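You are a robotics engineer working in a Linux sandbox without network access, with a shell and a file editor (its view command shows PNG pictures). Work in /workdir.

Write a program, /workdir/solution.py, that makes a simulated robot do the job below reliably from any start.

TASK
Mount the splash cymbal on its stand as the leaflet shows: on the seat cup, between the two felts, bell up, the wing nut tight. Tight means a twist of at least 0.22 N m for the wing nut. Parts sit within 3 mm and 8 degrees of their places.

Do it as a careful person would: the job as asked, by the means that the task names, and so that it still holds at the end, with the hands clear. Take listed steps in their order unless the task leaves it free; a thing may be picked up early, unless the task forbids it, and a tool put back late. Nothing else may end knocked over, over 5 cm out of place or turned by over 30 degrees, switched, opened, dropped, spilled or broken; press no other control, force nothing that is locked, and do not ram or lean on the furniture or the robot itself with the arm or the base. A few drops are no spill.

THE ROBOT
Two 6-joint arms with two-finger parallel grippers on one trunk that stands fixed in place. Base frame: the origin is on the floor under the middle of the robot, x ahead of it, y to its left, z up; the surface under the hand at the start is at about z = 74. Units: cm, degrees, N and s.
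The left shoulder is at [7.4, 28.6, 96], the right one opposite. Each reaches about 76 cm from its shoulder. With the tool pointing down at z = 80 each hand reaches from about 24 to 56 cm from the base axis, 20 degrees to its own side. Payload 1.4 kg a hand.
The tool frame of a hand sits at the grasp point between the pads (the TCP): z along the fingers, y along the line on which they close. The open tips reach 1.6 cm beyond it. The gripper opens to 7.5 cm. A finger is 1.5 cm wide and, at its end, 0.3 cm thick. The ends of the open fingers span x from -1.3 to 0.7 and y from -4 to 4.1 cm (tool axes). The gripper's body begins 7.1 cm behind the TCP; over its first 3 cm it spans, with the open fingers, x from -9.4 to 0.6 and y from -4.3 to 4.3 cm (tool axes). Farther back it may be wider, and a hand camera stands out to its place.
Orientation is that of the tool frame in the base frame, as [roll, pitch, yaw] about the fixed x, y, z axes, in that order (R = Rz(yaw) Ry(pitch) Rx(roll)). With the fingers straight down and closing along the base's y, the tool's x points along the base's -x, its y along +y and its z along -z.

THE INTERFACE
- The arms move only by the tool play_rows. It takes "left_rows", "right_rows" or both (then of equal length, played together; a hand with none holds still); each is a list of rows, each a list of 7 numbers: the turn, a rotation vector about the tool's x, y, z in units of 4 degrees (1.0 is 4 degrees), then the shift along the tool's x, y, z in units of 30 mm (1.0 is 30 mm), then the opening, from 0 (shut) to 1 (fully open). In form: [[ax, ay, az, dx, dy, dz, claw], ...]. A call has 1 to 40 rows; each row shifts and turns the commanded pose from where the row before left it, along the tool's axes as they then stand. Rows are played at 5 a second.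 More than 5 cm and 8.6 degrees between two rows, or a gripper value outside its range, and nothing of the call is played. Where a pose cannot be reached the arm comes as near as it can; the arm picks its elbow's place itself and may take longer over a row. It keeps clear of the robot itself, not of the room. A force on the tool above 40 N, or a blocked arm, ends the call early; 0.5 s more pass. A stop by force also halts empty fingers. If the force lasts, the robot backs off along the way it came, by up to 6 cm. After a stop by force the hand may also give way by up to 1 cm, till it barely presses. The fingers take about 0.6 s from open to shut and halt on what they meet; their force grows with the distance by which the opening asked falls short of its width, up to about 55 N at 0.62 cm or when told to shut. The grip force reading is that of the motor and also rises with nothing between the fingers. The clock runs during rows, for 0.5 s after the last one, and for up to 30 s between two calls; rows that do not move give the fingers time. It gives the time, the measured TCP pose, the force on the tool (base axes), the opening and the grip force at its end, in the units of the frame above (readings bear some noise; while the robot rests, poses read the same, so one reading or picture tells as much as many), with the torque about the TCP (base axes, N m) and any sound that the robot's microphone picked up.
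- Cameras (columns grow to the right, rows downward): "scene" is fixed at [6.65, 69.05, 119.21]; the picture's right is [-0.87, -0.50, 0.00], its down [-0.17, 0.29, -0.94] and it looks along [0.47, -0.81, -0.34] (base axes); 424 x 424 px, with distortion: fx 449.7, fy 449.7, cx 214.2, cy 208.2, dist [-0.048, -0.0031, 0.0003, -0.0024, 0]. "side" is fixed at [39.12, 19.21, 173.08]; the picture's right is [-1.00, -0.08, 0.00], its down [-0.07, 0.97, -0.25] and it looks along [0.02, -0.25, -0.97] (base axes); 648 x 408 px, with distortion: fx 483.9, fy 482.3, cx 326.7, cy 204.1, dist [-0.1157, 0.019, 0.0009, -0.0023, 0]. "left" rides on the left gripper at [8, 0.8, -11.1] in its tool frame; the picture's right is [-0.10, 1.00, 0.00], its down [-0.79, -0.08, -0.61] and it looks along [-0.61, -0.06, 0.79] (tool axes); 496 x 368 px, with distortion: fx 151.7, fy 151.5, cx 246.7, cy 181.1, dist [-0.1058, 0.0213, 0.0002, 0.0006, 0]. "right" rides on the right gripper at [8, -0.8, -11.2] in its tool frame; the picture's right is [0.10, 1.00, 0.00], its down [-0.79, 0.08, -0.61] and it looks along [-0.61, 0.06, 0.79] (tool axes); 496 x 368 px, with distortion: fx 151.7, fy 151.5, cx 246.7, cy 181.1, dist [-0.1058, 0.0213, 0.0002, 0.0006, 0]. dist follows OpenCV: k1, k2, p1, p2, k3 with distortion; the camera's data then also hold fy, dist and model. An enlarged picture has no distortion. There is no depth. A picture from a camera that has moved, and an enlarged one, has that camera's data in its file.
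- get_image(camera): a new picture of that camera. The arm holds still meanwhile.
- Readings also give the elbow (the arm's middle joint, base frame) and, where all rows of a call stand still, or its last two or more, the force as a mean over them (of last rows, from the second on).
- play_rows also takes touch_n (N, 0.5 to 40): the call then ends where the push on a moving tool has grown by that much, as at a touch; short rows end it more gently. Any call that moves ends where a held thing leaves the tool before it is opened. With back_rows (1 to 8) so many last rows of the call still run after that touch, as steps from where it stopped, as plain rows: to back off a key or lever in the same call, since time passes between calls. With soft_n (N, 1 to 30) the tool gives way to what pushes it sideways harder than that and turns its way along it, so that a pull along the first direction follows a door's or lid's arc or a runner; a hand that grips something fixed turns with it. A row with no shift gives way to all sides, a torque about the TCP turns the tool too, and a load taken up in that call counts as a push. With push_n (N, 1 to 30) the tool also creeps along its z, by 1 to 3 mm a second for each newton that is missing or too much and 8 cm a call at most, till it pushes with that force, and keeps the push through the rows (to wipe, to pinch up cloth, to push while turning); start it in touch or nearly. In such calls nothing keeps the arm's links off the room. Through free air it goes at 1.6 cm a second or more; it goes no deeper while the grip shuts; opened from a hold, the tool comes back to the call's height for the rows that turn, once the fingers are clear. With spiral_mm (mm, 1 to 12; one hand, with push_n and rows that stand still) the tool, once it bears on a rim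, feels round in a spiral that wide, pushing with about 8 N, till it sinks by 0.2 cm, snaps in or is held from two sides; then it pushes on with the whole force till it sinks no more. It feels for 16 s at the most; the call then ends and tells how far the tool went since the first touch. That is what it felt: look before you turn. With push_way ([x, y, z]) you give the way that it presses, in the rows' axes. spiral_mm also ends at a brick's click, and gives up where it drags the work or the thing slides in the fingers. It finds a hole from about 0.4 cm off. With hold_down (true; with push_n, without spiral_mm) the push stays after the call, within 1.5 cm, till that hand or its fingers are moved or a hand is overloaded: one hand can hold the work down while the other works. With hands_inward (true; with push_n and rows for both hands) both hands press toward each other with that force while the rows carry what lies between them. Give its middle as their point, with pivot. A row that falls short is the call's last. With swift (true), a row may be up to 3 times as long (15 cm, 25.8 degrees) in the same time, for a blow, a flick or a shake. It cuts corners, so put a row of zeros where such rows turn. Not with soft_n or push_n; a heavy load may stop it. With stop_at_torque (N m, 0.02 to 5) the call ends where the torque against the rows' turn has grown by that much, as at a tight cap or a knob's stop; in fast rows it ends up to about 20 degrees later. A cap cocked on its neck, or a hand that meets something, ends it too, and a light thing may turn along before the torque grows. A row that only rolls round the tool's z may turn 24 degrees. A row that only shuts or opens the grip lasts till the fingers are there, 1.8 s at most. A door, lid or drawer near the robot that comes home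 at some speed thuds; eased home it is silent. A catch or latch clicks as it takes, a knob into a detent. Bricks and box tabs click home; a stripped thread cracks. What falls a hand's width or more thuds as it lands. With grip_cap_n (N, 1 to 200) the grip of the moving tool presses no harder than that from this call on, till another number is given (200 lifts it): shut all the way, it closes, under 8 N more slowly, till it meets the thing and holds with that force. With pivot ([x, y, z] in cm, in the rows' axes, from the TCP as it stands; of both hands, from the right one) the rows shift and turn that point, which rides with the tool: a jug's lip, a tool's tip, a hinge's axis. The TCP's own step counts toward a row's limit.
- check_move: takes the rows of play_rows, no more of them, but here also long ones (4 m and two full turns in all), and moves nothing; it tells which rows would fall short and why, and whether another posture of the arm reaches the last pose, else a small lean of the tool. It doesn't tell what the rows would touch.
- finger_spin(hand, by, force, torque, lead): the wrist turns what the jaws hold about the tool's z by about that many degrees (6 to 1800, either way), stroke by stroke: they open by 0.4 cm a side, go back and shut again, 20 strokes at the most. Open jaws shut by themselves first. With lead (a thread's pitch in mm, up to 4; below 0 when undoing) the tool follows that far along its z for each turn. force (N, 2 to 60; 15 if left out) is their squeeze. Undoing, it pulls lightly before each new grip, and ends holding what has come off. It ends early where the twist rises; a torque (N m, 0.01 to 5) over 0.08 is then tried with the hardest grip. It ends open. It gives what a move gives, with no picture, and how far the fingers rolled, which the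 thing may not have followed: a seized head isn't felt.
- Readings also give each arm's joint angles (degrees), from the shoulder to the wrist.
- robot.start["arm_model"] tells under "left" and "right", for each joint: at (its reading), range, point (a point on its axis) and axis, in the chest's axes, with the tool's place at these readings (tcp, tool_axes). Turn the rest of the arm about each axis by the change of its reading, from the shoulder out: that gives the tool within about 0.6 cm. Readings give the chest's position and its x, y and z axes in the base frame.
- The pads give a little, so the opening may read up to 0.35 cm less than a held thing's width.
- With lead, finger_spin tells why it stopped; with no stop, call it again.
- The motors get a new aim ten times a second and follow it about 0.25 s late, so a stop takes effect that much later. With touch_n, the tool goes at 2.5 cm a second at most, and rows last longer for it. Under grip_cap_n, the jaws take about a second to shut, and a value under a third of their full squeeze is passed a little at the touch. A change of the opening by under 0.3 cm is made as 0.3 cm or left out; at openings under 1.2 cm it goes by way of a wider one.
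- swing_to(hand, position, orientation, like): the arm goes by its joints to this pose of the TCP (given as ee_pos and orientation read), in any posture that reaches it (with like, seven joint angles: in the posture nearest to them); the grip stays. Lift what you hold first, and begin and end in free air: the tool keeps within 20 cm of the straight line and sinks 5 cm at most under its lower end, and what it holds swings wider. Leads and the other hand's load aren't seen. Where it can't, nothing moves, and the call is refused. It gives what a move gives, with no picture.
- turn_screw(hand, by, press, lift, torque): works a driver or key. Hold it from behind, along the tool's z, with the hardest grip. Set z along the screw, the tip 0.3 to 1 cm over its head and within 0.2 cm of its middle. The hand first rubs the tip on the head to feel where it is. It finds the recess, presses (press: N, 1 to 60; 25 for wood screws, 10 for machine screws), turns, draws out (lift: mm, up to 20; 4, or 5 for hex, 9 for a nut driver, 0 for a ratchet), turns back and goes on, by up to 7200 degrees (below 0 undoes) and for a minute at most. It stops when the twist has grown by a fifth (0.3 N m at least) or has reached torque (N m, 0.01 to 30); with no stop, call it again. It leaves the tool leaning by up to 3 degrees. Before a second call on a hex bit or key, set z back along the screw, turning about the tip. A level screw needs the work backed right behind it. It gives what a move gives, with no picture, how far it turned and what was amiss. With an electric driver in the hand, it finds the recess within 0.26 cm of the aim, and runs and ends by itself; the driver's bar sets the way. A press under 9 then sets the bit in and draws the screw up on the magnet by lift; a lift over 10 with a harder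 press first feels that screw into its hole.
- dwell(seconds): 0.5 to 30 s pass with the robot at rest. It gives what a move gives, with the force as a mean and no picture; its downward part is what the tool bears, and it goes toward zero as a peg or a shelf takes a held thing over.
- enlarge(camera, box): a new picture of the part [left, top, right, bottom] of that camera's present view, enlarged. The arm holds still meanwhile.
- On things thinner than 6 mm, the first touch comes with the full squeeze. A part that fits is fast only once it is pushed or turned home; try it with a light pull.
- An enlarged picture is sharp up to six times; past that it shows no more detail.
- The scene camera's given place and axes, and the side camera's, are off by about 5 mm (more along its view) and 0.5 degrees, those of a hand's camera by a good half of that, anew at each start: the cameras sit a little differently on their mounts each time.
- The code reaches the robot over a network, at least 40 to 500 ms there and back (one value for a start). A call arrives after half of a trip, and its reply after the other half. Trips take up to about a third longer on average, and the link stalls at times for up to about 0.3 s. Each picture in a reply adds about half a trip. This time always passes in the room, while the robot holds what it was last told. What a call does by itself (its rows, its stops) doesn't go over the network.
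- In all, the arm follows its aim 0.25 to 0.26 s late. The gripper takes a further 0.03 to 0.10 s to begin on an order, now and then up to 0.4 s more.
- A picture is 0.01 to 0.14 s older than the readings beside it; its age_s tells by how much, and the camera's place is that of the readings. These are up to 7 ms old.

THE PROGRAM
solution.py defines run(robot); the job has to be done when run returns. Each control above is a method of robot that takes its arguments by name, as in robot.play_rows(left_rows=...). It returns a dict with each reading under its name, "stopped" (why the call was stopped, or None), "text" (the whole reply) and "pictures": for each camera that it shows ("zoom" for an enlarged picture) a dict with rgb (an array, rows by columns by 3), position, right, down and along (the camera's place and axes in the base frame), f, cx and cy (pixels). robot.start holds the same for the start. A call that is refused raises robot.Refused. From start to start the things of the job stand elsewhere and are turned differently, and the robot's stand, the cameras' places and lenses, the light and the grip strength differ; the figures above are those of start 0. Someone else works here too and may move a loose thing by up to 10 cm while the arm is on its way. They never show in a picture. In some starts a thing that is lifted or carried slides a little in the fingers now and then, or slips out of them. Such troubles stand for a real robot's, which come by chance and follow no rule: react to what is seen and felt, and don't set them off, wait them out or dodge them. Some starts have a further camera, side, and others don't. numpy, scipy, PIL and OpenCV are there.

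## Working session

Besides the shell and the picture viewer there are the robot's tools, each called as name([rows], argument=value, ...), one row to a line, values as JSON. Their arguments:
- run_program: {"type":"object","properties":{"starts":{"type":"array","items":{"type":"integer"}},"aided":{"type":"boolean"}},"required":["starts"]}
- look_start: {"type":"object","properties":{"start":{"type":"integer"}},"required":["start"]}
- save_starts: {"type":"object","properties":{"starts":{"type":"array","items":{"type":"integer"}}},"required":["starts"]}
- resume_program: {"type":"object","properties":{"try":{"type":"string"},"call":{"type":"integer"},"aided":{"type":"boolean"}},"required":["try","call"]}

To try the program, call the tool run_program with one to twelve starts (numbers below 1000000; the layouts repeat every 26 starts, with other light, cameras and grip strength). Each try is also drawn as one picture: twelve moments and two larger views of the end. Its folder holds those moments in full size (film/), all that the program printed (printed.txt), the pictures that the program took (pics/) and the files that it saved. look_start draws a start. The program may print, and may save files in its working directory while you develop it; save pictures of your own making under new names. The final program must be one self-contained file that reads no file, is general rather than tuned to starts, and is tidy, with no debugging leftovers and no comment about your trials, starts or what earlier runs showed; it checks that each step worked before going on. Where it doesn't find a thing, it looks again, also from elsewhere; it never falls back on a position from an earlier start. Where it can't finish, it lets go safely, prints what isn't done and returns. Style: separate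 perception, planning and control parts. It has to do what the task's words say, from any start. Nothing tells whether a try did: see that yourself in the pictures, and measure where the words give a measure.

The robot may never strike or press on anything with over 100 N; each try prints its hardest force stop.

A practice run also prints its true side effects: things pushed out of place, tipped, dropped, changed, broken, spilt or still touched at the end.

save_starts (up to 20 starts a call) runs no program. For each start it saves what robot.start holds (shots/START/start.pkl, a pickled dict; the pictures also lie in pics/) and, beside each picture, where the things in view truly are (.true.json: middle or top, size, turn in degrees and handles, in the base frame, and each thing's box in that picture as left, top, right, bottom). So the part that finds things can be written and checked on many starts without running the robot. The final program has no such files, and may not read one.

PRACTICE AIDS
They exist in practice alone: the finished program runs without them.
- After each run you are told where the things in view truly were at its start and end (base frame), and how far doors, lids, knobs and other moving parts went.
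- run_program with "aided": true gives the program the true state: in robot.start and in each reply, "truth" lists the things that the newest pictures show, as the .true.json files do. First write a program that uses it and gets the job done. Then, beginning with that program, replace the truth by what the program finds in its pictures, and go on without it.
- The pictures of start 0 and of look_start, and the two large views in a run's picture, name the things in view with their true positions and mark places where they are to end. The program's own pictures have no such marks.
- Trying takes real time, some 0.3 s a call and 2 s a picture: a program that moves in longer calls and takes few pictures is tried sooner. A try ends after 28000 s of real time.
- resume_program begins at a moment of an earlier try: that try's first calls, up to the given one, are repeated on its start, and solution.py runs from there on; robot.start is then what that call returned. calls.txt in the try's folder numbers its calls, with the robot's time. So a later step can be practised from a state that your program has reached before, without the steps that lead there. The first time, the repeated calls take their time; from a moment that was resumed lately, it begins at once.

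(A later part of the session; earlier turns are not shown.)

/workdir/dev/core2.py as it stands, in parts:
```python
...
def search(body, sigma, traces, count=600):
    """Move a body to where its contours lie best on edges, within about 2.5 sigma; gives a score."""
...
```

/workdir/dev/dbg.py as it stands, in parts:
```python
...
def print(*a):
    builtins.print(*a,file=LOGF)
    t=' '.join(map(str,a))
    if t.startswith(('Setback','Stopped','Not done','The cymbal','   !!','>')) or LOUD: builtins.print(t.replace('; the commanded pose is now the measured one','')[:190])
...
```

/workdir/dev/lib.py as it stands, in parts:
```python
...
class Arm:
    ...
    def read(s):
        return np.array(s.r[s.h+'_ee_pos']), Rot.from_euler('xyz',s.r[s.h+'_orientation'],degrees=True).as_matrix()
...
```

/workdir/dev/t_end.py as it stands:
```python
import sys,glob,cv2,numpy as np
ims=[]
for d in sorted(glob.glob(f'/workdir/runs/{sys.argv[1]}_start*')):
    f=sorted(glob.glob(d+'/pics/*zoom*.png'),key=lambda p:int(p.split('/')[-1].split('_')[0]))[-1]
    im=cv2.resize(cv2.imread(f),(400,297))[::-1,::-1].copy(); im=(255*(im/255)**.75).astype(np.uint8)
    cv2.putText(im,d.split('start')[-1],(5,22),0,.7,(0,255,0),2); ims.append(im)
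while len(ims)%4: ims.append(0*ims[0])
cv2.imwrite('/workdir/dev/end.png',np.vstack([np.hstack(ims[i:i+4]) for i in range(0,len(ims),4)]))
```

run_program(starts=[25,350,1351,2352,3353,4354,5355,6356,7357,8358,9359,363])

```text
start 25: the program ran to its end; ended at 871 s after 664 calls; force stops 0; side effects: none; picture: runs/094_start25/film.png
truly, at the start (base frame, cm): seat cup middle [35.5, -5.5, 76.7], turned -90.0 degrees; cymbal felt middle [45.0, -5.5, 75.5], turned -90.0 degrees; splash cymbal middle [40.0, 25.0, 80.4], turned -90.0 degrees; cymbal felt middle [45.4, -12.6, 75.5], turned -135.0 degrees; wing nut middle [37.7, -11.7, 75.8], turned -109.0 degrees; cymbal stand middle [40.0, 7.0, 83.3], turned -90.0 degrees; grey parts board middle [40.0, 7.0, 77.8], turned -90.0 degrees; leaflet middle [70.5, 4.5, 87.3], turned -110.0 degrees
truly, at the end (base frame, cm): seat cup middle [40.0, 7.0, 88.9], turned -80.0 degrees; cymbal felt middle [40.0, 7.0, 88.6], turned -91.0 degrees; splash cymbal middle [40.0, 7.0, 88.7], turned -114.0 degrees; cymbal felt middle [40.0, 7.0, 90.0], turned -114.0 degrees; wing nut middle [40.0, 7.0, 91.9], turned 151.0 degrees; cymbal stand middle [40.0, 7.0, 83.3], turned -91.0 degrees; grey parts board middle [40.0, 7.0, 77.8], turned -90.0 degrees; address label middle [36.3, 74.0, 81.5], turned -90.0 degrees
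The cymbal is mounted.

start 350: the program ran to its end; ended at 984 s after 666 calls; force stops 0; side effects: none; picture: runs/094_start350/film.png
truly, at the start (base frame, cm): seat cup middle [40.5, -5.5, 76.7], turned -90.0 degrees; cymbal felt middle [50.3, -7.1, 75.5], turned -150.0 degrees; splash cymbal middle [45.0, 25.0, 80.4], turned -90.0 degrees; cymbal felt middle [49.0, -14.0, 75.5], turned -90.0 degrees; wing nut middle [42.8, -15.2, 75.8], turned -29.0 degrees; cymbal stand middle [45.0, 7.0, 83.3], turned -90.0 degrees; grey parts board middle [45.0, 7.0, 77.8], turned -90.0 degrees
truly, at the end (base frame, cm): seat cup middle [45.0, 7.0, 88.9], turned -86.0 degrees; cymbal felt middle [45.0, 6.9, 88.6], turned -138.0 degrees; splash cymbal middle [45.1, 6.9, 88.7], turned -111.0 degrees; cymbal felt middle [45.0, 6.9, 90.0], turned -67.0 degrees; wing nut middle [45.0, 7.1, 91.9], turned 149.0 degrees; cymbal stand middle [45.0, 7.1, 83.3], turned -91.0 degrees; grey parts board middle [45.0, 7.0, 77.8], turned -90.0 degrees; address label middle [41.3, 74.0, 81.5], turned -90.0 degrees
The cymbal is mounted.

start 1351: the program ran to its end; ended at 929 s after 649 calls; force stops 0; side effects: none; picture: runs/094_start1351/film.png
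truly, at the start (base frame, cm): seat cup middle [35.5, -5.5, 76.7], turned -90.0 degrees; cymbal felt middle [45.0, -5.5, 75.5], turned -90.0 degrees; splash cymbal middle [40.0, 25.0, 80.4], turned -90.0 degrees; cymbal felt middle [45.4, -12.6, 75.5], turned -135.0 degrees; wing nut middle [37.7, -11.7, 75.8], turned -109.0 degrees; cymbal stand middle [40.0, 7.0, 83.3], turned -90.0 degrees; grey parts board middle [40.0, 7.0, 77.8], turned -90.0 degrees; leaflet middle [70.5, 4.5, 87.3], turned -110.0 degrees
truly, at the end (base frame, cm): seat cup middle [40.0, 7.0, 88.9], turned -79.0 degrees; cymbal felt middle [40.0, 6.9, 88.6], turned -93.0 degrees; splash cymbal middle [40.0, 6.9, 88.7], turned -114.0 degrees; cymbal felt middle [40.0, 6.9, 90.0], turned -116.0 degrees; wing nut middle [40.0, 6.9, 91.9], turned 157.0 degrees; cymbal stand middle [40.0, 6.9, 83.3], turned -91.0 degrees; grey parts board middle [40.0, 7.0, 77.8], turned -90.0 degrees; address label middle [36.3, 74.0, 81.5], turned -90.0 degrees
Setback: the seat cup is not where it was.
Setback: the wing nut is not where it was.
The cymbal is mounted.

start 2352: the program ran to its end; ended at 913 s after 664 calls; force stops 0; side effects: none; picture: runs/094_start2352/film.png
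truly, at the start (base frame, cm): seat cup middle [40.5, -5.5, 76.7], turned -90.0 degrees; cymbal felt middle [50.3, -7.1, 75.5], turned -150.0 degrees; splash cymbal middle [45.0, 25.0, 80.4], turned -90.0 degrees; cymbal felt middle [49.0, -14.0, 75.5], turned -90.0 degrees; wing nut middle [42.8, -15.2, 75.8], turned -29.0 degrees; cymbal stand middle [45.0, 7.0, 83.3], turned -90.0 degrees; grey parts board middle [45.0, 7.0, 77.8], turned -90.0 degrees
truly, at the end (base frame, cm): seat cup middle [45.0, 6.9, 88.9], turned -86.0 degrees; cymbal felt middle [45.1, 6.9, 88.6], turned -130.0 degrees; splash cymbal middle [45.0, 6.9, 88.7], turned -111.0 degrees; cymbal felt middle [45.1, 6.9, 90.0], turned -68.0 degrees; wing nut middle [45.0, 7.0, 91.9], turned 152.0 degrees; cymbal stand middle [45.0, 7.0, 83.3], turned -91.0 degrees; grey parts board middle [45.0, 7.0, 77.8], turned -90.0 degrees; address label middle [41.3, 74.0, 81.5], turned -90.0 degrees
The cymbal is mounted.

start 3353: the program ran to its end; ended at 883 s after 658 calls; force stops 0; side effects: none; picture: runs/094_start3353/film.png
truly, at the start (base frame, cm): seat cup middle [35.5, -5.5, 76.7], turned -90.0 degrees; cymbal felt middle [45.0, -5.5, 75.5], turned -90.0 degrees; splash cymbal middle [40.0, 25.0, 80.4], turned -90.0 degrees; cymbal felt middle [45.4, -12.6, 75.5], turned -135.0 degrees; wing nut middle [37.7, -11.7, 75.8], turned -109.0 degrees; cymbal stand middle [40.0, 7.0, 83.3], turned -90.0 degrees; grey parts board middle [40.0, 7.0, 77.8], turned -90.0 degrees; leaflet middle [70.5, 4.5, 87.3], turned -110.0 degrees
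truly, at the end (base frame, cm): seat cup middle [40.0, 7.0, 88.9], turned -80.0 degrees; cymbal felt middle [40.1, 7.0, 88.6], turned -97.0 degrees; splash cymbal middle [40.1, 6.9, 88.7], turned -114.0 degrees; cymbal felt middle [40.1, 7.0, 90.0], turned -119.0 degrees; wing nut middle [40.0, 7.0, 91.9], turned 153.0 degrees; cymbal stand middle [40.0, 7.0, 83.3], turned -91.0 degrees; grey parts board middle [40.0, 7.0, 77.8], turned -90.0 degrees; address label middle [36.3, 74.0, 81.5], turned -90.0 degrees
The cymbal is mounted.

start 4354: the program ran to its end; ended at 981 s after 665 calls; force stops 0; side effects: none; picture: runs/094_start4354/film.png
truly, at the start (base frame, cm): seat cup middle [40.5, -5.5, 76.7], turned -90.0 degrees; cymbal felt middle [50.3, -7.1, 75.5], turned -150.0 degrees; splash cymbal middle [45.0, 25.0, 80.4], turned -90.0 degrees; cymbal felt middle [49.0, -14.0, 75.5], turned -90.0 degrees; wing nut middle [42.8, -15.2, 75.8], turned -29.0 degrees; cymbal stand middle [45.0, 7.0, 83.3], turned -90.0 degrees; grey parts board middle [45.0, 7.0, 77.8], turned -90.0 degrees
truly, at the end (base frame, cm): seat cup middle [45.0, 6.9, 88.9], turned -77.0 degrees; cymbal felt middle [45.1, 6.8, 88.6], turned -148.0 degrees; splash cymbal middle [45.0, 6.8, 88.7], turned -111.0 degrees; cymbal felt middle [45.1, 6.9, 90.0], turned -61.0 degrees; wing nut middle [45.0, 7.0, 91.9], turned 153.0 degrees; cymbal stand middle [45.0, 7.0, 83.3], turned -91.0 degrees; grey parts board middle [45.0, 7.0, 77.8], turned -90.0 degrees; address label middle [41.3, 74.0, 81.5], turned -90.0 degrees
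Setback: the wing nut is not where it was.
The cymbal is mounted.

start 5355: the program ran to its end; ended at 994 s after 717 calls; force stops 0; side effects: none; picture: runs/094_start5355/film.png
truly, at the start (base frame, cm): seat cup middle [35.5, -5.5, 76.7], turned -90.0 degrees; cymbal felt middle [45.0, -5.5, 75.5], turned -90.0 degrees; splash cymbal middle [40.0, 25.0, 80.4], turned -90.0 degrees; cymbal felt middle [45.4, -12.6, 75.5], turned -135.0 degrees; wing nut middle [37.7, -11.7, 75.8], turned -109.0 degrees; cymbal stand middle [40.0, 7.0, 83.3], turned -90.0 degrees; grey parts board middle [40.0, 7.0, 77.8], turned -90.0 degrees; leaflet middle [70.5, 4.5, 87.3], turned -110.0 degrees
truly, at the end (base frame, cm): seat cup middle [39.9, 7.0, 88.9], turned -70.0 degrees; cymbal felt middle [40.0, 7.0, 88.6], turned -100.0 degrees; splash cymbal middle [39.9, 7.0, 88.7], turned -112.0 degrees; cymbal felt middle [40.0, 7.0, 90.0], turned 178.0 degrees; wing nut middle [40.0, 7.0, 91.9], turned 146.0 degrees; cymbal stand middle [40.0, 7.0, 83.3], turned -91.0 degrees; grey parts board middle [40.0, 7.0, 77.8], turned -90.0 degrees; address label middle [36.3, 74.0, 81.5], turned -90.0 degrees
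Setback: the felt is not where it was.
Setback: the wing nut is not where it was.
Setback: the wing nut left the fingers.
The cymbal is mounted.

start 6356: the program ran to its end; ended at 935 s after 682 calls; force stops 0; side effects: none; picture: runs/094_start6356/film.png
truly, at the start (base frame, cm): seat cup middle [40.5, -5.5, 76.7], turned -90.0 degrees; cymbal felt middle [50.3, -7.1, 75.5], turned -150.0 degrees; splash cymbal middle [45.0, 25.0, 80.4], turned -90.0 degrees; cymbal felt middle [49.0, -14.0, 75.5], turned -90.0 degrees; wing nut middle [42.8, -15.2, 75.8], turned -29.0 degrees; cymbal stand middle [45.0, 7.0, 83.3], turned -90.0 degrees; grey parts board middle [45.0, 7.0, 77.8], turned -90.0 degrees
truly, at the end (base frame, cm): seat cup middle [45.0, 6.9, 88.9], turned -84.0 degrees; cymbal felt middle [45.0, 6.9, 88.6], turned -137.0 degrees; splash cymbal middle [45.1, 6.9, 88.7], turned -111.0 degrees; cymbal felt middle [45.0, 6.9, 90.0], turned -66.0 degrees; wing nut middle [45.0, 7.0, 91.9], turned 151.0 degrees; cymbal stand middle [45.0, 7.0, 83.3], turned -91.0 degrees; grey parts board middle [45.0, 7.0, 77.8], turned -90.0 degrees
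The cymbal is mounted.

start 7357: the program ran to its end; ended at 852 s after 632 calls; force stops 0; side effects: none; picture: runs/094_start7357/film.png
truly, at the start (base frame, cm): seat cup middle [35.5, -5.5, 76.7], turned -90.0 degrees; cymbal felt middle [45.0, -5.5, 75.5], turned -90.0 degrees; splash cymbal middle [40.0, 25.0, 80.4], turned -90.0 degrees; cymbal felt middle [45.4, -12.6, 75.5], turned -135.0 degrees; wing nut middle [37.7, -11.7, 75.8], turned -109.0 degrees; cymbal stand middle [40.0, 7.0, 83.3], turned -90.0 degrees; grey parts board middle [40.0, 7.0, 77.8], turned -90.0 degrees; leaflet middle [70.5, 4.5, 87.3], turned -110.0 degrees
truly, at the end (base frame, cm): seat cup middle [39.9, 7.0, 88.9], turned -77.0 degrees; cymbal felt middle [39.9, 6.9, 88.6], turned -108.0 degrees; splash cymbal middle [39.9, 7.0, 88.7], turned -115.0 degrees; cymbal felt middle [39.9, 6.9, 90.0], turned -120.0 degrees; wing nut middle [40.0, 6.9, 91.9], turned 156.0 degrees; cymbal stand middle [40.0, 6.9, 83.3], turned -91.0 degrees; grey parts board middle [40.0, 7.0, 77.8], turned -90.0 degrees; address label middle [36.3, 74.0, 81.5], turned -90.0 degrees
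The cymbal is mounted.

start 8358: the program ran to its end; ended at 959 s after 661 calls; force stops 0; side effects: none; picture: runs/094_start8358/film.png
truly, at the start (base frame, cm): seat cup middle [40.5, -5.5, 76.7], turned -90.0 degrees; cymbal felt middle [50.3, -7.1, 75.5], turned -150.0 degrees; splash cymbal middle [45.0, 25.0, 80.4], turned -90.0 degrees; cymbal felt middle [49.0, -14.0, 75.5], turned -90.0 degrees; wing nut middle [42.8, -15.2, 75.8], turned -29.0 degrees; cymbal stand middle [45.0, 7.0, 83.3], turned -90.0 degrees; grey parts board middle [45.0, 7.0, 77.8], turned -90.0 degrees
truly, at the end (base frame, cm): seat cup middle [45.0, 6.9, 88.9], turned -85.0 degrees; cymbal felt middle [45.0, 6.9, 88.6], turned -169.0 degrees; splash cymbal middle [44.9, 6.9, 88.7], turned -111.0 degrees; cymbal felt middle [45.0, 6.9, 90.0], turned -63.0 degrees; wing nut middle [45.0, 7.0, 91.9], turned 155.0 degrees; cymbal stand middle [45.0, 7.0, 83.3], turned -91.0 degrees; grey parts board middle [45.0, 7.0, 77.8], turned -90.0 degrees
Setback: the felt is not where it was.
The cymbal is mounted.

start 9359: the program ran to its end; ended at 953 s after 655 calls; force stops 0; side effects: none; picture: runs/094_start9359/film.png
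truly, at the start (base frame, cm): seat cup middle [35.5, -5.5, 76.7], turned -90.0 degrees; cymbal felt middle [45.0, -5.5, 75.5], turned -90.0 degrees; splash cymbal middle [40.0, 25.0, 80.4], turned -90.0 degrees; cymbal felt middle [45.4, -12.6, 75.5], turned -135.0 degrees; wing nut middle [37.7, -11.7, 75.8], turned -109.0 degrees; cymbal stand middle [40.0, 7.0, 83.3], turned -90.0 degrees; grey parts board middle [40.0, 7.0, 77.8], turned -90.0 degrees; leaflet middle [70.5, 4.5, 87.3], turned -110.0 degrees
truly, at the end (base frame, cm): seat cup middle [40.0, 6.9, 88.9], turned -81.0 degrees; cymbal felt middle [40.1, 6.9, 88.6], turned -94.0 degrees; splash cymbal middle [40.1, 6.9, 88.7], turned -112.0 degrees; cymbal felt middle [40.0, 6.9, 90.0], turned -114.0 degrees; wing nut middle [40.0, 6.9, 91.9], turned 160.0 degrees; cymbal stand middle [40.0, 6.9, 83.3], turned -91.0 degrees; grey parts board middle [40.0, 7.0, 77.8], turned -90.0 degrees; address label middle [36.3, 74.0, 81.5], turned -90.0 degrees
Setback: the wing nut is not where it was.
The cymbal is mounted.

start 363: the program ran to its end; ended at 905 s after 661 calls; force stops 0; side effects: none; picture: runs/094_start363/film.png
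truly, at the start (base frame, cm): seat cup middle [35.5, -5.5, 76.7], turned -90.0 degrees; cymbal felt middle [45.0, -5.5, 75.5], turned -90.0 degrees; splash cymbal middle [40.0, 25.0, 80.4], turned -90.0 degrees; cymbal felt middle [45.4, -12.6, 75.5], turned -135.0 degrees; wing nut middle [37.7, -11.7, 75.8], turned -109.0 degrees; cymbal stand middle [40.0, 7.0, 83.3], turned -90.0 degrees; grey parts board middle [40.0, 7.0, 77.8], turned -90.0 degrees; leaflet middle [70.5, 4.5, 87.3], turned -110.0 degrees
truly, at the end (base frame, cm): seat cup middle [40.1, 6.9, 88.9], turned -81.0 degrees; cymbal felt middle [40.1, 6.9, 88.6], turned -93.0 degrees; splash cymbal middle [40.2, 7.0, 88.7], turned -114.0 degrees; cymbal felt middle [40.1, 7.0, 90.0], turned -119.0 degrees; wing nut middle [40.0, 6.9, 91.9], turned 158.0 degrees; cymbal stand middle [40.0, 6.9, 83.3], turned -91.0 degrees; grey parts board middle [40.0, 7.0, 77.8], turned -90.0 degrees; address label middle [36.3, 74.0, 81.5], turned -90.0 degrees
The cymbal is mounted.
```

```bash
cd /workdir; cat > dev/t_tight.py <<'EOF'
import glob,re,numpy as np
rows=[]
for d in sorted(glob.glob('runs/079_*')+glob.glob('runs/080_*')+glob.glob('runs/085_*')+glob.glob('runs/092_*')+glob.glob('runs/093_*')):
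    L=open(d+'/log.txt').read().split('\n')
    e=[i for i,l in enumerate(L) if 'engage True' in l]
    if not e: continue
    g=[(i,float(re.search(r'truth \[.*?\] y(-?[\d.]+)',l).group(1))) for i,l in enumerate(L) if 'gauge wing nut' in l and 'truth' in l]
    y0=[y for i,y in g if i<e[-1]][-1]
    ys=[y0]+[y for i,y in g if i>e[-1]]
    steps=(np.diff(ys)+270)%360-270
    sc=[l for l in L if ' screw ' in l][-1]
    T=re.search(r'T \[(.*?)\]',sc).group(1).split(); sy=float(re.search(r'yaw(-?[\d.]+)',sc).group(1))
    w=float(re.search(r' w ([\d.]+)',sc).group(1))
    n=int(d.split('start')[1])
    print(n,n%26,sc.split()[2],f'w{w:.1f} y0 {(y0+90)%180-90:5.0f} before {(ys[-2]+90)%180-90:5.0f} end {(ys[-1]+90)%180-90:5.0f} stand {sy+90:3.0f} total {-steps.sum()+sy+90:6.0f}',' '.join(T))
    rows.append(((y0+90)%180-90,(ys[-1]+90)%180-90-(sy+90),-steps.sum()+sy+90))
r=np.array(rows); print(r.std(0),np.corrcoef(r.T))
EOF
python3 dev/t_tight.py
```

```text
221 13 r w4.5 y0     2 before    -2 end   -29 stand  -1 total   2190 -0.02 0.2 0.33 0.45
222 14 r w4.5 y0    -5 before    -9 end   -41 stand  -1 total   2195 0. 0.25 0.27 0.39 0.52
223 15 l w1.6 y0   -10 before    19 end   -46 stand  -1 total   2195 -0.02 0.07 0.06 0.13 -0.04 0.23 0.42 0.42 0.58
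224 16 l w1.7 y0    -5 before    17 end   -41 stand  -1 total   2195 -0.07 0.07 0.11 0.12 0.03 0.3 0.37 0.4 0.49
225 17 r w4.5 y0   -13 before    -4 end   -50 stand  -1 total   2196 -0.03 0.1 0.22 0.33 0.44 0.6
226 18 r w4.5 y0    -9 before   -11 end   -40 stand  -1 total   2190 -0.07 0.19 0.27 0.46
227 19 r w4.5 y0     2 before    -2 end   -32 stand  -1 total   2193 -0.06 0.19 0.37 0.41 0.47
228 20 l w4.4 y0   -15 before   -43 end   -55 stand  -1 total   2199 -0.03 0.47
229 21 l w1.7 y0    -1 before     8 end   -33 stand  -1 total   2191 0. 0.06 0.11 0.1 0.3 0.37 0.46
230 22 r w4.4 y0    -3 before    -9 end   -36 stand  -1 total   2192 0. 0.2 0.3 0.46
231 23 r w4.4 y0   -16 before   -13 end   -51 stand  -1 total   2194 0.05 0.1 0.26 0.38 0.49
232 24 r w4.5 y0   -16 before   -20 end   -51 stand  -1 total   2194 0.08 0.22 0.35 0.42 0.53
234 0 r w4.5 y0    -7 before   -11 end   -40 stand  -1 total   2192 0. 0.15 0.37 0.5
235 1 r w4.5 y0   -10 before   -14 end   -47 stand  -1 total   2196 0.02 0.14 0.36 0.43 0.52
236 2 l w1.7 y0   -12 before    11 end   -46 stand  -1 total   2193 0.03 0.06 0.07 0.07 0.04 0.24 0.4 0.48
237 3 r w4.5 y0    -2 before    -7 end   -38 stand  -1 total   2195 0.01 0.27 0.28 0.4 0.48
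238 4 l w1.7 y0    -7 before    14 end   -36 stand  -1 total   2188 -0.03 0.07 0.11 0.04 0.15 0.3 0.46
239 5 r w4.4 y0     2 before     4 end   -32 stand  -1 total   2193 0.03 0.16 0.27 0.38 0.51
240 6 r w4.5 y0     3 before     5 end   -32 stand  -1 total   2194 -0.04 0.15 0.26 0.43 0.46
241 7 l w1.7 y0     2 before    14 end   -31 stand  -1 total   2192 -0.03 0.12 0.16 0.06 0.21 0.33 0.41 0.46
242 8 r w4.5 y0    -3 before    -7 end   -38 stand  -1 total   2194 0. 0.25 0.28 0.42 0.54
243 9 l w1.6 y0    -9 before   -50 end   -54 stand   4 total   2209 -0.01 0.02 0.4
244 10 r w4.4 y0   -10 before   -11 end   -45 stand  -1 total   2194 -0.01 0.15 0.31 0.42 0.47
245 11 r w4.5 y0   -15 before   -19 end   -49 stand  -1 total   2193 -0.01 0.23 0.37 0.35 0.49
246 12 l w1.7 y0     6 before    17 end   -28 stand  -1 total   2193 -0.02 0.04 0.16 0.01 0.25 0.36 0.42 0.52
247 13 r w4.5 y0     0 before    -3 end   -35 stand  -1 total   2194 -0.06 0.22 0.28 0.41 0.56
248 14 r w4.4 y0     0 before    -9 end   -35 stand  -1 total   2194 -0.02 0.24 0.36 0.47
249 15 l w1.7 y0    -1 before    17 end   -37 stand  -1 total   2195 -0.03 0.08 0.12 0.15 0.02 0.28 0.38 0.48
250 16 l w1.7 y0    -6 before    18 end   -40 stand  -1 total   2193 0.01 0.07 0.08 0.13 0.04 0.24 0.38 0.45
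251 17 l w1.7 y0     6 before     8 end   -26 stand  -1 total   2191 -0.02 0.17 0.08 0.2 0.32 0.38 0.47
252 18 r w4.5 y0    -9 before   -11 end   -44 stand  -1 total   2194 -0.05 0.17 0.36 0.43 0.52
254 20 l w1.7 y0   -16 before    22 end   -60 stand  -3 total   2201 -0.03 0.04 0.06 0.09 0.21 0.1 0.21 0.28 0.41 0.44 0.44 0.48
255 21 l w1.6 y0    -3 before    10 end   -32 stand  -1 total   2188 -0.03 0.07 0.15 0.07 0.27 0.38 0.51
256 22 r w4.5 y0    -4 before   -10 end   -41 stand  -1 total   2196 0.07 0.27 0.32 0.43 0.52
257 23 r w4.5 y0   -12 before   -15 end   -49 stand  -1 total   2196 -0.07 0.18 0.28 0.39 0.53
324 12 l w1.7 y0     6 before    17 end   -26 stand  -1 total   2191 -0.02 0.03 0.08 0.11 0.3 0.42 0.46
325 13 r w4.5 y0     5 before    -3 end   -30 stand  -1 total   2194 0.04 0.2 0.37 0.46
326 14 r w4.5 y0    -5 before    -9 end   -38 stand  -1 total   2192 0.04 0.14 0.39 0.68
327 15 l w1.7 y0   -11 before    18 end   -46 stand  -1 total   2194 0. 0.06 0.05 0.16 0.19 0.02 0.34 0.41 0.45
328 16 l w1.7 y0     0 before    17 end   -35 stand  -1 total   2194 -0.05 0.07 0.13 -0.04 0.2 0.27 0.35 0.53
329 17 r w4.4 y0     1 before    -4 end   -34 stand  -1 total   2194 0.02 0.21 0.39 0.4 0.48
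330 18 r w4.4 y0   -13 before   -10 end   -50 stand  -1 total   2196 0.01 0.15 0.25 0.33 0.37 0.52
331 19 r w4.5 y0    -2 before    -2 end   -36 stand  -1 total   2193 0.03 0.17 0.31 0.43 0.51
332 20 l w1.7 y0   -20 before    22 end   -58 stand  -1 total   2197 -0.07 0.08 0.08 0.05 0.17 -0.02 0.14 0.31 0.34 0.46
333 21 l w1.7 y0    -5 before    11 end   -39 stand  -1 total   2193 -0.04 0.09 0.15 0.19 0.03 0.35 0.41 0.48
334 22 r w4.4 y0    -4 before    -9 end   -38 stand  -1 total   2193 0.05 0.16 0.38 0.46
335 23 r w4.5 y0   -10 before   -14 end   -43 stand  -1 total   2192 0. 0.14 0.4 0.45
336 24 r w4.4 y0   -16 before   -19 end   -51 stand  -1 total   2194 0.04 0.17 0.33 0.43 0.5
338 0 r w4.5 y0    -5 before   -11 end   -41 stand  -1 total   2195 0.01 0.23 0.35 0.39 0.48
339 1 r w4.5 y0    -4 before   -14 end   -39 stand  -1 total   2194 -0.04 0.41 0.29 0.38 0.51
340 2 l w1.7 y0    -3 before    13 end   -41 stand  -1 total   2197 -0.02 0.05 0.16 0.06 0.18 0.33 0.42 0.45 0.48
341 3 r w4.4 y0     2 before    -5 end   -31 stand  -1 total   2192 -0.02 0.2 0.37 0.47
342 4 l w1.7 y0     2 before    13 end   -33 stand  -1 total   2194 0.03 0.06 0.22 0.01 0.25 0.3 0.37 0.51
343 5 r w4.5 y0     8 before     4 end   -27 stand  -1 total   2194 0.03 0.21 0.31 0.44 0.48
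344 6 r w4.5 y0     3 before     5 end   -35 stand  -1 total   2197 -0.03 0.12 0.33 0.36 0.44 0.47
345 7 l w1.7 y0     0 before    16 end   -33 stand  -1 total   2192 -0.01 0.03 0.16 0.19 0.03 0.3 0.39 0.48
346 8 r w4.5 y0    -3 before    -5 end   -38 stand  -1 total   2194 -0.01 0.21 0.27 0.42 0.47
347 9 l w1.6 y0    -3 before    10 end   -43 stand  -1 total   2199 0.03 0.12 0.18 0.09 0.2 0.3 0.42 0.4 0.48
348 10 r w4.4 y0    -8 before   -10 end   -44 stand  -1 total   2195 -0.04 0.15 0.43 0.38 0.47
[6.63922342 8.13124884 3.04037751] [[ 1.          0.93500294 -0.31690741]
 [ 0.93500294  1.         -0.63266993]
 [-0.31690741 -0.63266993  1.        ]]
```

run_program(starts=[50001,50002,50003,50004,50005,50006,50007,50008,50009,50010,50011,50012])

```text
start 50001: the program ran to its end; ended at 847 s after 636 calls; force stops 0; side effects: none; picture: runs/095_start50001/film.png
truly, at the start (base frame, cm): seat cup middle [41.7, -10.3, 76.7], turned -16.0 degrees; cymbal felt middle [50.0, -10.5, 75.5], turned -90.0 degrees; splash cymbal middle [45.0, 20.0, 80.4], turned -90.0 degrees; cymbal felt middle [49.0, -19.0, 75.5], turned -90.0 degrees; wing nut middle [40.0, -19.0, 76.1], turned -65.0 degrees; cymbal stand middle [45.0, 2.0, 83.3], turned -90.0 degrees; grey parts board middle [45.0, 2.0, 77.8], turned -90.0 degrees
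truly, at the end (base frame, cm): seat cup middle [45.1, 2.1, 88.9], turned -4.0 degrees; cymbal felt middle [45.1, 2.1, 88.6], turned -76.0 degrees; splash cymbal middle [45.2, 2.1, 88.7], turned -102.0 degrees; cymbal felt middle [45.2, 2.1, 90.0], turned -73.0 degrees; wing nut middle [45.0, 2.1, 91.9], turned -38.0 degrees; address label middle [41.3, 69.0, 81.5], turned -90.0 degrees; label feeder middle [45.6, 69.0, 77.7], turned -90.0 degrees; cymbal stand middle [45.0, 2.1, 83.3], turned -91.0 degrees
The cymbal is mounted.

start 50002: the program ran to its end; ended at 909 s after 658 calls; force stops 0; side effects: none; picture: runs/095_start50002/film.png
truly, at the start (base frame, cm): seat cup middle [39.7, -7.1, 76.7], turned -104.0 degrees; cymbal felt middle [50.0, -5.5, 75.5], turned -90.0 degrees; splash cymbal middle [45.0, 25.0, 80.4], turned -90.0 degrees; cymbal felt middle [47.3, -12.1, 75.5], turned 96.0 degrees; wing nut middle [40.0, -14.0, 76.1], turned -65.0 degrees; cymbal stand middle [45.0, 7.0, 83.3], turned -90.0 degrees; grey parts board middle [45.0, 7.0, 77.8], turned -90.0 degrees
truly, at the end (base frame, cm): seat cup middle [45.0, 6.9, 88.9], turned -95.0 degrees; cymbal felt middle [45.0, 6.9, 88.6], turned -79.0 degrees; splash cymbal middle [45.0, 6.9, 88.7], turned -114.0 degrees; cymbal felt middle [45.0, 6.9, 90.0], turned 69.0 degrees; wing nut middle [44.9, 7.0, 91.9], turned -35.0 degrees; cymbal stand middle [44.9, 7.0, 83.3], turned -91.0 degrees; grey parts board middle [45.0, 7.0, 77.8], turned -90.0 degrees; address label middle [41.3, 74.0, 81.5], turned -90.0 degrees
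Setback: the felt is not where it was.
The cymbal is mounted.

start 50003: the program ran to its end; ended at 966 s after 631 calls; force stops 0; side effects: none; picture: runs/095_start50003/film.png
truly, at the start (base frame, cm): seat cup middle [35.5, -5.5, 76.7], turned -90.0 degrees; cymbal felt middle [45.0, -5.5, 75.5], turned -90.0 degrees; splash cymbal middle [40.0, 25.0, 80.4], turned -90.0 degrees; cymbal felt middle [42.5, -11.6, 75.5], turned -135.0 degrees; wing nut middle [35.0, -14.0, 76.1], turned -65.0 degrees; cymbal stand middle [40.0, 7.0, 83.3], turned -90.0 degrees; grey parts board middle [40.0, 7.0, 77.8], turned -90.0 degrees; leaflet middle [69.8, 8.9, 87.3], turned -87.0 degrees
truly, at the end (base frame, cm): seat cup middle [40.0, 6.9, 88.9], turned -85.0 degrees; cymbal felt middle [40.0, 6.9, 88.6], turned -69.0 degrees; splash cymbal middle [40.0, 6.9, 88.7], turned -122.0 degrees; cymbal felt middle [40.0, 7.0, 90.0], turned -104.0 degrees; wing nut middle [40.0, 7.0, 91.9], turned -27.0 degrees; cymbal stand middle [40.0, 7.0, 83.3], turned -91.0 degrees; grey parts board middle [40.0, 7.0, 77.8], turned -90.0 degrees; address label middle [36.3, 74.0, 81.5], turned -90.0 degrees
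Setback: the felt is not where it was.
The cymbal is mounted.

start 50004: the program ran to its end; ended at 949 s after 672 calls; force stops 0; side effects: none; picture: runs/095_start50004/film.png
truly, at the start (base frame, cm): seat cup middle [37.0, -6.3, 76.7], turned -19.0 degrees; cymbal felt middle [45.0, -5.5, 75.5], turned -90.0 degrees; splash cymbal middle [40.0, 25.0, 80.4], turned -90.0 degrees; cymbal felt middle [42.6, -15.4, 75.5], turned 73.0 degrees; wing nut middle [35.0, -14.0, 76.1], turned -65.0 degrees; cymbal stand middle [40.0, 7.0, 83.3], turned -90.0 degrees; grey parts board middle [40.0, 7.0, 77.8], turned -90.0 degrees
truly, at the end (base frame, cm): seat cup middle [40.1, 7.0, 88.9], turned -4.0 degrees; cymbal felt middle [40.0, 6.9, 88.6], turned -93.0 degrees; splash cymbal middle [40.1, 6.9, 88.7], turned -118.0 degrees; cymbal felt middle [40.0, 7.0, 90.0], turned 99.0 degrees; wing nut middle [40.0, 7.0, 91.9], turned -36.0 degrees; cymbal stand middle [40.0, 7.0, 83.3], turned -91.0 degrees; grey parts board middle [40.0, 7.0, 77.8], turned -90.0 degrees; address label middle [36.3, 74.0, 81.5], turned -90.0 degrees
Setback: the felt left the fingers.
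Setback: the felt is not where it was.
The cymbal is mounted.

start 50005: the program ran to its end; ended at 961 s after 668 calls; force stops 0; side effects: none; picture: runs/095_start50005/film.png
truly, at the start (base frame, cm): seat cup middle [41.4, -6.7, 76.7], turned 14.0 degrees; cymbal felt middle [50.0, -5.5, 75.5], turned -90.0 degrees; splash cymbal middle [45.0, 25.0, 80.4], turned -90.0 degrees; cymbal felt middle [50.8, -12.1, 75.5], turned -4.0 degrees; wing nut middle [40.0, -14.0, 76.1], turned -65.0 degrees; cymbal stand middle [45.0, 7.0, 83.3], turned -90.0 degrees; grey parts board middle [45.0, 7.0, 77.8], turned -90.0 degrees
truly, at the end (base frame, cm): seat cup middle [45.1, 7.0, 88.9], turned 17.0 degrees; cymbal felt middle [45.1, 6.9, 88.6], turned -97.0 degrees; splash cymbal middle [45.1, 6.9, 88.7], turned -106.0 degrees; cymbal felt middle [45.1, 6.9, 90.0], turned 15.0 degrees; wing nut middle [45.0, 7.0, 91.9], turned -37.0 degrees; cymbal stand middle [45.0, 7.0, 83.3], turned -91.0 degrees; grey parts board middle [45.0, 7.0, 77.8], turned -90.0 degrees; address label middle [41.3, 74.0, 81.5], turned -90.0 degrees
The cymbal is mounted.

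start 50006: the program ran to its end; ended at 1174 s after 684 calls; force stops 0; side effects: none; picture: runs/095_start50006/film.png
truly, at the start (base frame, cm): seat cup middle [41.3, -10.6, 76.7], turned 149.0 degrees; cymbal felt middle [50.0, -10.5, 75.5], turned -90.0 degrees; splash cymbal middle [45.0, 20.0, 80.4], turned -90.0 degrees; cymbal felt middle [49.0, -19.0, 75.5], turned -90.0 degrees; wing nut middle [40.9, -21.1, 75.8], turned -122.0 degrees; cymbal stand middle [45.0, 2.0, 83.3], turned -90.0 degrees; grey parts board middle [45.0, 2.0, 77.8], turned -90.0 degrees
truly, at the end (base frame, cm): seat cup middle [45.1, 2.0, 88.9], turned 164.0 degrees; cymbal felt middle [45.1, 2.0, 88.6], turned -60.0 degrees; splash cymbal middle [45.2, 2.0, 88.7], turned -103.0 degrees; cymbal felt middle [45.2, 2.0, 90.0], turned -61.0 degrees; wing nut middle [45.1, 2.0, 91.9], turned 140.0 degrees; address label middle [41.3, 69.0, 81.5], turned -90.0 degrees; label feeder middle [45.6, 69.0, 77.7], turned -90.0 degrees; cymbal stand middle [45.1, 2.0, 83.3], turned -91.0 degrees
The cymbal is mounted.

start 50007: the program ran to its end; ended at 901 s after 707 calls; force stops 0; side effects: none; picture: runs/095_start50007/film.png
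truly, at the start (base frame, cm): seat cup middle [45.5, -10.5, 76.7], turned -90.0 degrees; cymbal felt middle [55.0, -10.5, 75.5], turned -90.0 degrees; splash cymbal middle [50.0, 20.0, 80.4], turned -90.0 degrees; cymbal felt middle [52.2, -18.7, 75.5], turned -63.0 degrees; wing nut middle [45.0, -19.0, 76.1], turned -65.0 degrees; cymbal stand middle [50.0, 2.0, 83.3], turned -90.0 degrees; grey parts board middle [50.0, 2.0, 77.8], turned -90.0 degrees
truly, at the end (base frame, cm): seat cup middle [50.1, 1.8, 88.9], turned -82.0 degrees; cymbal felt middle [50.1, 1.7, 88.6], turned -76.0 degrees; splash cymbal middle [50.1, 1.7, 88.7], turned -77.0 degrees; cymbal felt middle [50.1, 1.7, 90.0], turned -49.0 degrees; wing nut middle [50.1, 1.9, 91.9], turned -68.0 degrees
The cymbal is mounted.

start 50008: the program ran to its end; ended at 974 s after 694 calls; force stops 0; side effects: none; picture: runs/095_start50008/film.png
truly, at the start (base frame, cm): seat cup middle [40.5, -15.5, 76.7], turned -90.0 degrees; cymbal felt middle [50.0, -15.5, 75.5], turned -90.0 degrees; splash cymbal middle [45.0, 15.0, 80.4], turned -90.0 degrees; cymbal felt middle [49.0, -24.0, 75.5], turned -90.0 degrees; wing nut middle [40.5, -23.4, 75.8], turned 112.0 degrees; cymbal stand middle [45.0, -3.0, 83.3], turned -90.0 degrees; grey parts board middle [45.0, -3.0, 77.8], turned -90.0 degrees
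truly, at the end (base frame, cm): seat cup middle [45.1, -3.1, 88.9], turned -152.0 degrees; cymbal felt middle [45.2, -3.1, 88.6], turned -73.0 degrees; splash cymbal middle [45.2, -3.1, 88.7], turned -102.0 degrees; cymbal felt middle [45.2, -3.1, 90.0], turned -75.0 degrees; wing nut middle [45.0, -3.1, 91.9], turned 134.0 degrees; address label middle [41.3, 64.0, 81.5], turned -90.0 degrees; label feeder middle [45.6, 64.0, 77.7], turned -90.0 degrees; cymbal stand middle [45.0, -3.1, 83.3], turned -91.0 degrees
Setback: the seat cup is not where it was.
The cymbal is mounted.

start 50009: the program ran to its end; ended at 963 s after 625 calls; force stops 0; side effects: none; picture: runs/095_start50009/film.png
truly, at the start (base frame, cm): seat cup middle [44.3, -19.3, 76.7], turned -155.0 degrees; cymbal felt middle [55.0, -20.5, 75.5], turned -90.0 degrees; splash cymbal middle [50.0, 10.0, 80.4], turned -90.0 degrees; cymbal felt middle [54.0, -29.0, 75.5], turned -90.0 degrees; wing nut middle [45.0, -29.0, 76.1], turned -65.0 degrees; cymbal stand middle [50.0, -8.0, 83.3], turned -90.0 degrees; grey parts board middle [50.0, -8.0, 77.8], turned -90.0 degrees
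truly, at the end (base frame, cm): seat cup middle [50.0, -8.0, 88.9], turned -150.0 degrees; cymbal felt middle [50.0, -8.0, 88.6], turned -81.0 degrees; splash cymbal middle [50.1, -8.0, 88.7], turned -67.0 degrees; cymbal felt middle [50.1, -8.0, 90.0], turned -61.0 degrees; wing nut middle [50.0, -8.0, 91.9], turned -46.0 degrees; address label middle [46.3, 59.0, 81.5], turned -90.0 degrees; label feeder middle [50.6, 59.0, 77.7], turned -90.0 degrees; cymbal stand middle [50.0, -8.0, 83.3], turned -91.0 degrees; grey parts board middle [50.0, -8.0, 77.8], turned -90.0 degrees
Setback: the felt is not where it was.
The cymbal is mounted.

start 50010: the program ran to its end; ended at 970 s after 711 calls; force stops 0; side effects: none; picture: runs/095_start50010/film.png
truly, at the start (base frame, cm): seat cup middle [40.5, -5.5, 76.7], turned -90.0 degrees; cymbal felt middle [50.3, -7.1, 75.5], turned -150.0 degrees; splash cymbal middle [45.0, 25.0, 80.4], turned -90.0 degrees; cymbal felt middle [49.0, -14.0, 75.5], turned -90.0 degrees; wing nut middle [42.8, -15.2, 75.8], turned -29.0 degrees; cymbal stand middle [45.0, 7.0, 83.3], turned -90.0 degrees; grey parts board middle [45.0, 7.0, 77.8], turned -90.0 degrees
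truly, at the end (base frame, cm): seat cup middle [45.0, 6.9, 88.9], turned -102.0 degrees; cymbal felt middle [45.0, 6.8, 88.6], turned -138.0 degrees; splash cymbal middle [45.0, 6.8, 88.7], turned -111.0 degrees; cymbal felt middle [45.0, 6.8, 90.0], turned -68.0 degrees; wing nut middle [45.0, 7.0, 91.9], turned 157.0 degrees; cymbal stand middle [45.0, 7.0, 83.3], turned -91.0 degrees; grey parts board middle [45.0, 7.0, 77.8], turned -90.0 degrees; address label middle [41.3, 74.0, 81.5], turned -90.0 degrees
Setback: the seat cup is not where it was.
Setback: the wing nut is not where it was.
The cymbal is mounted.

start 50011: the program ran to its end; ended at 1119 s after 685 calls; force stops 0; side effects: none; picture: runs/095_start50011/film.png
truly, at the start (base frame, cm): seat cup middle [35.5, -10.5, 76.7], turned -90.0 degrees; cymbal felt middle [45.8, -9.1, 75.5], turned -80.0 degrees; splash cymbal middle [40.0, 20.0, 80.4], turned -90.0 degrees; cymbal felt middle [44.0, -19.0, 75.5], turned -90.0 degrees; wing nut middle [34.2, -18.4, 75.8], turned -24.0 degrees; cymbal stand middle [40.0, 2.0, 83.3], turned -90.0 degrees; grey parts board middle [40.0, 2.0, 77.8], turned -90.0 degrees; leaflet middle [69.9, -4.0, 87.3], turned -106.0 degrees
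truly, at the end (base frame, cm): seat cup middle [40.1, 2.1, 88.9], turned -76.0 degrees; cymbal felt middle [40.2, 2.0, 88.6], turned -65.0 degrees; splash cymbal middle [40.2, 2.1, 88.7], turned -114.0 degrees; cymbal felt middle [40.2, 2.0, 90.0], turned -65.0 degrees; wing nut middle [40.1, 2.1, 91.9], turned 153.0 degrees; address label middle [36.3, 69.0, 81.5], turned -90.0 degrees; label feeder middle [40.6, 69.0, 77.7], turned -90.0 degrees; cymbal stand middle [40.1, 2.1, 83.3], turned -91.0 degrees; grey parts board middle [40.0, 2.0, 77.8], turned -90.0 degrees
Setback: the felt is not where it was.
Setback: the wing nut is not where it was.
The cymbal is mounted.

start 50012: the program ran to its end; ended at 896 s after 647 calls; force stops 0; side effects: none; picture: runs/095_start50012/film.png
truly, at the start (base frame, cm): seat cup middle [40.5, -15.5, 76.7], turned -90.0 degrees; cymbal felt middle [49.2, -14.1, 75.5], turned -76.0 degrees; splash cymbal middle [45.0, 15.0, 80.4], turned -90.0 degrees; cymbal felt middle [49.0, -24.0, 75.5], turned -90.0 degrees; wing nut middle [40.0, -24.0, 76.1], turned -65.0 degrees; cymbal stand middle [45.0, -3.0, 83.3], turned -90.0 degrees; grey parts board middle [45.0, -3.0, 77.8], turned -90.0 degrees
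truly, at the end (base frame, cm): seat cup middle [45.0, -3.1, 88.9], turned -76.0 degrees; cymbal felt middle [45.0, -3.0, 88.6], turned -77.0 degrees; splash cymbal middle [45.1, -3.1, 88.7], turned -107.0 degrees; cymbal felt middle [45.1, -3.1, 90.0], turned -68.0 degrees; wing nut middle [45.0, -3.1, 91.9], turned -42.0 degrees; address label middle [41.3, 64.0, 81.5], turned -90.0 degrees; label feeder middle [45.6, 64.0, 77.7], turned -90.0 degrees; cymbal stand middle [45.0, -3.1, 83.3], turned -91.0 degrees
Setback: the felt left the fingers.
The cymbal is mounted.
```

```bash
cd /workdir; python3 dev/t_end.py 095; for d in runs/095_start50007 runs/091_start321 runs/093_start347; do echo $d; awk '{printf "%s", substr($4,1,1)}' $d/calls.txt | sed -E 's/(p+)/ \1/g' | awk '{for(i=1;i<=NF;i++){n=gsub(/p/,"",$i); printf "%d%s ", n, $i}; print ""}'; done
```

```text
runs/095_start50007
2ggeeeeeeee 4ge 11ggee 4ggee 5ggee 5ggee 4ggee 8ggee 2ggee 4ge 8ggee 6ggee 5ggee 4ggee 2ggee 4ge 12ggeeee 6ggeeee 5ggeeee 3ggeeee 3ge 7ggee 6ggee 4ggee 2ggee 4ge 13ggee 4ggee 5ggee 5ggee 4ggee 7ggee 5ggee 2ggee 14ggee 5ge 2ge 10ge 12ge 12ge 11ge 14ge 13ge 12ge 13ge 12ge 13ge 13ge 12ge 13ge 13ge 13ge 13ge 14ge 12ge 13ge 13ge 13ge 12ge 13ge 12ge 10ge 2 
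runs/091_start321
2ggeeeeeeee 4ge 10ggee 6ggee 8ggee 2ggee 5ge 7ggee 6ggee 4ggee 2ggee 4ge 12ggeeee 5ggeeee 4ggeeee 5ggeeee 3ggeeee 3gee 4ge 8ggee 6ggee 5ggee 4ggee 2ggee 4ge 10ggee 6ggee 2ggee 14ggee 5ge 2ge 10ge 12ge 12ge 12ge 13ge 13ge 11ge 13ge 14ge 13ge 12ge 13ge 11ge 13ge 13ge 13ge 13ge 13ge 12ge 13ge 12ge 13ge 13ge 14ge 3 
runs/093_start347
2ggeeeeeeee 4ge 7ggee 6ggee 8ggee 2ggee 4ge 7ggee 6ggee 5ggee 4ggee 2ggee 4ge 12ggeeee 5ggeeee 5ggeeee 5ggeeee 3ggeeee 3ge 8ggee 6ggee 5ggee 4ggee 2ggee 4ge 11ggee 6ggee 5ggee 5ggee 2ggee 14ggee 5ge 2ge 12ge 12ge 12ge 11ge 13ge 12ge 13ge 12ge 13ge 13ge 13ge 12ge 13ge 11ge 13ge 13ge 12ge 12ge 13ge 13ge 12ge 11ge 12ge 15ge 3d 
```

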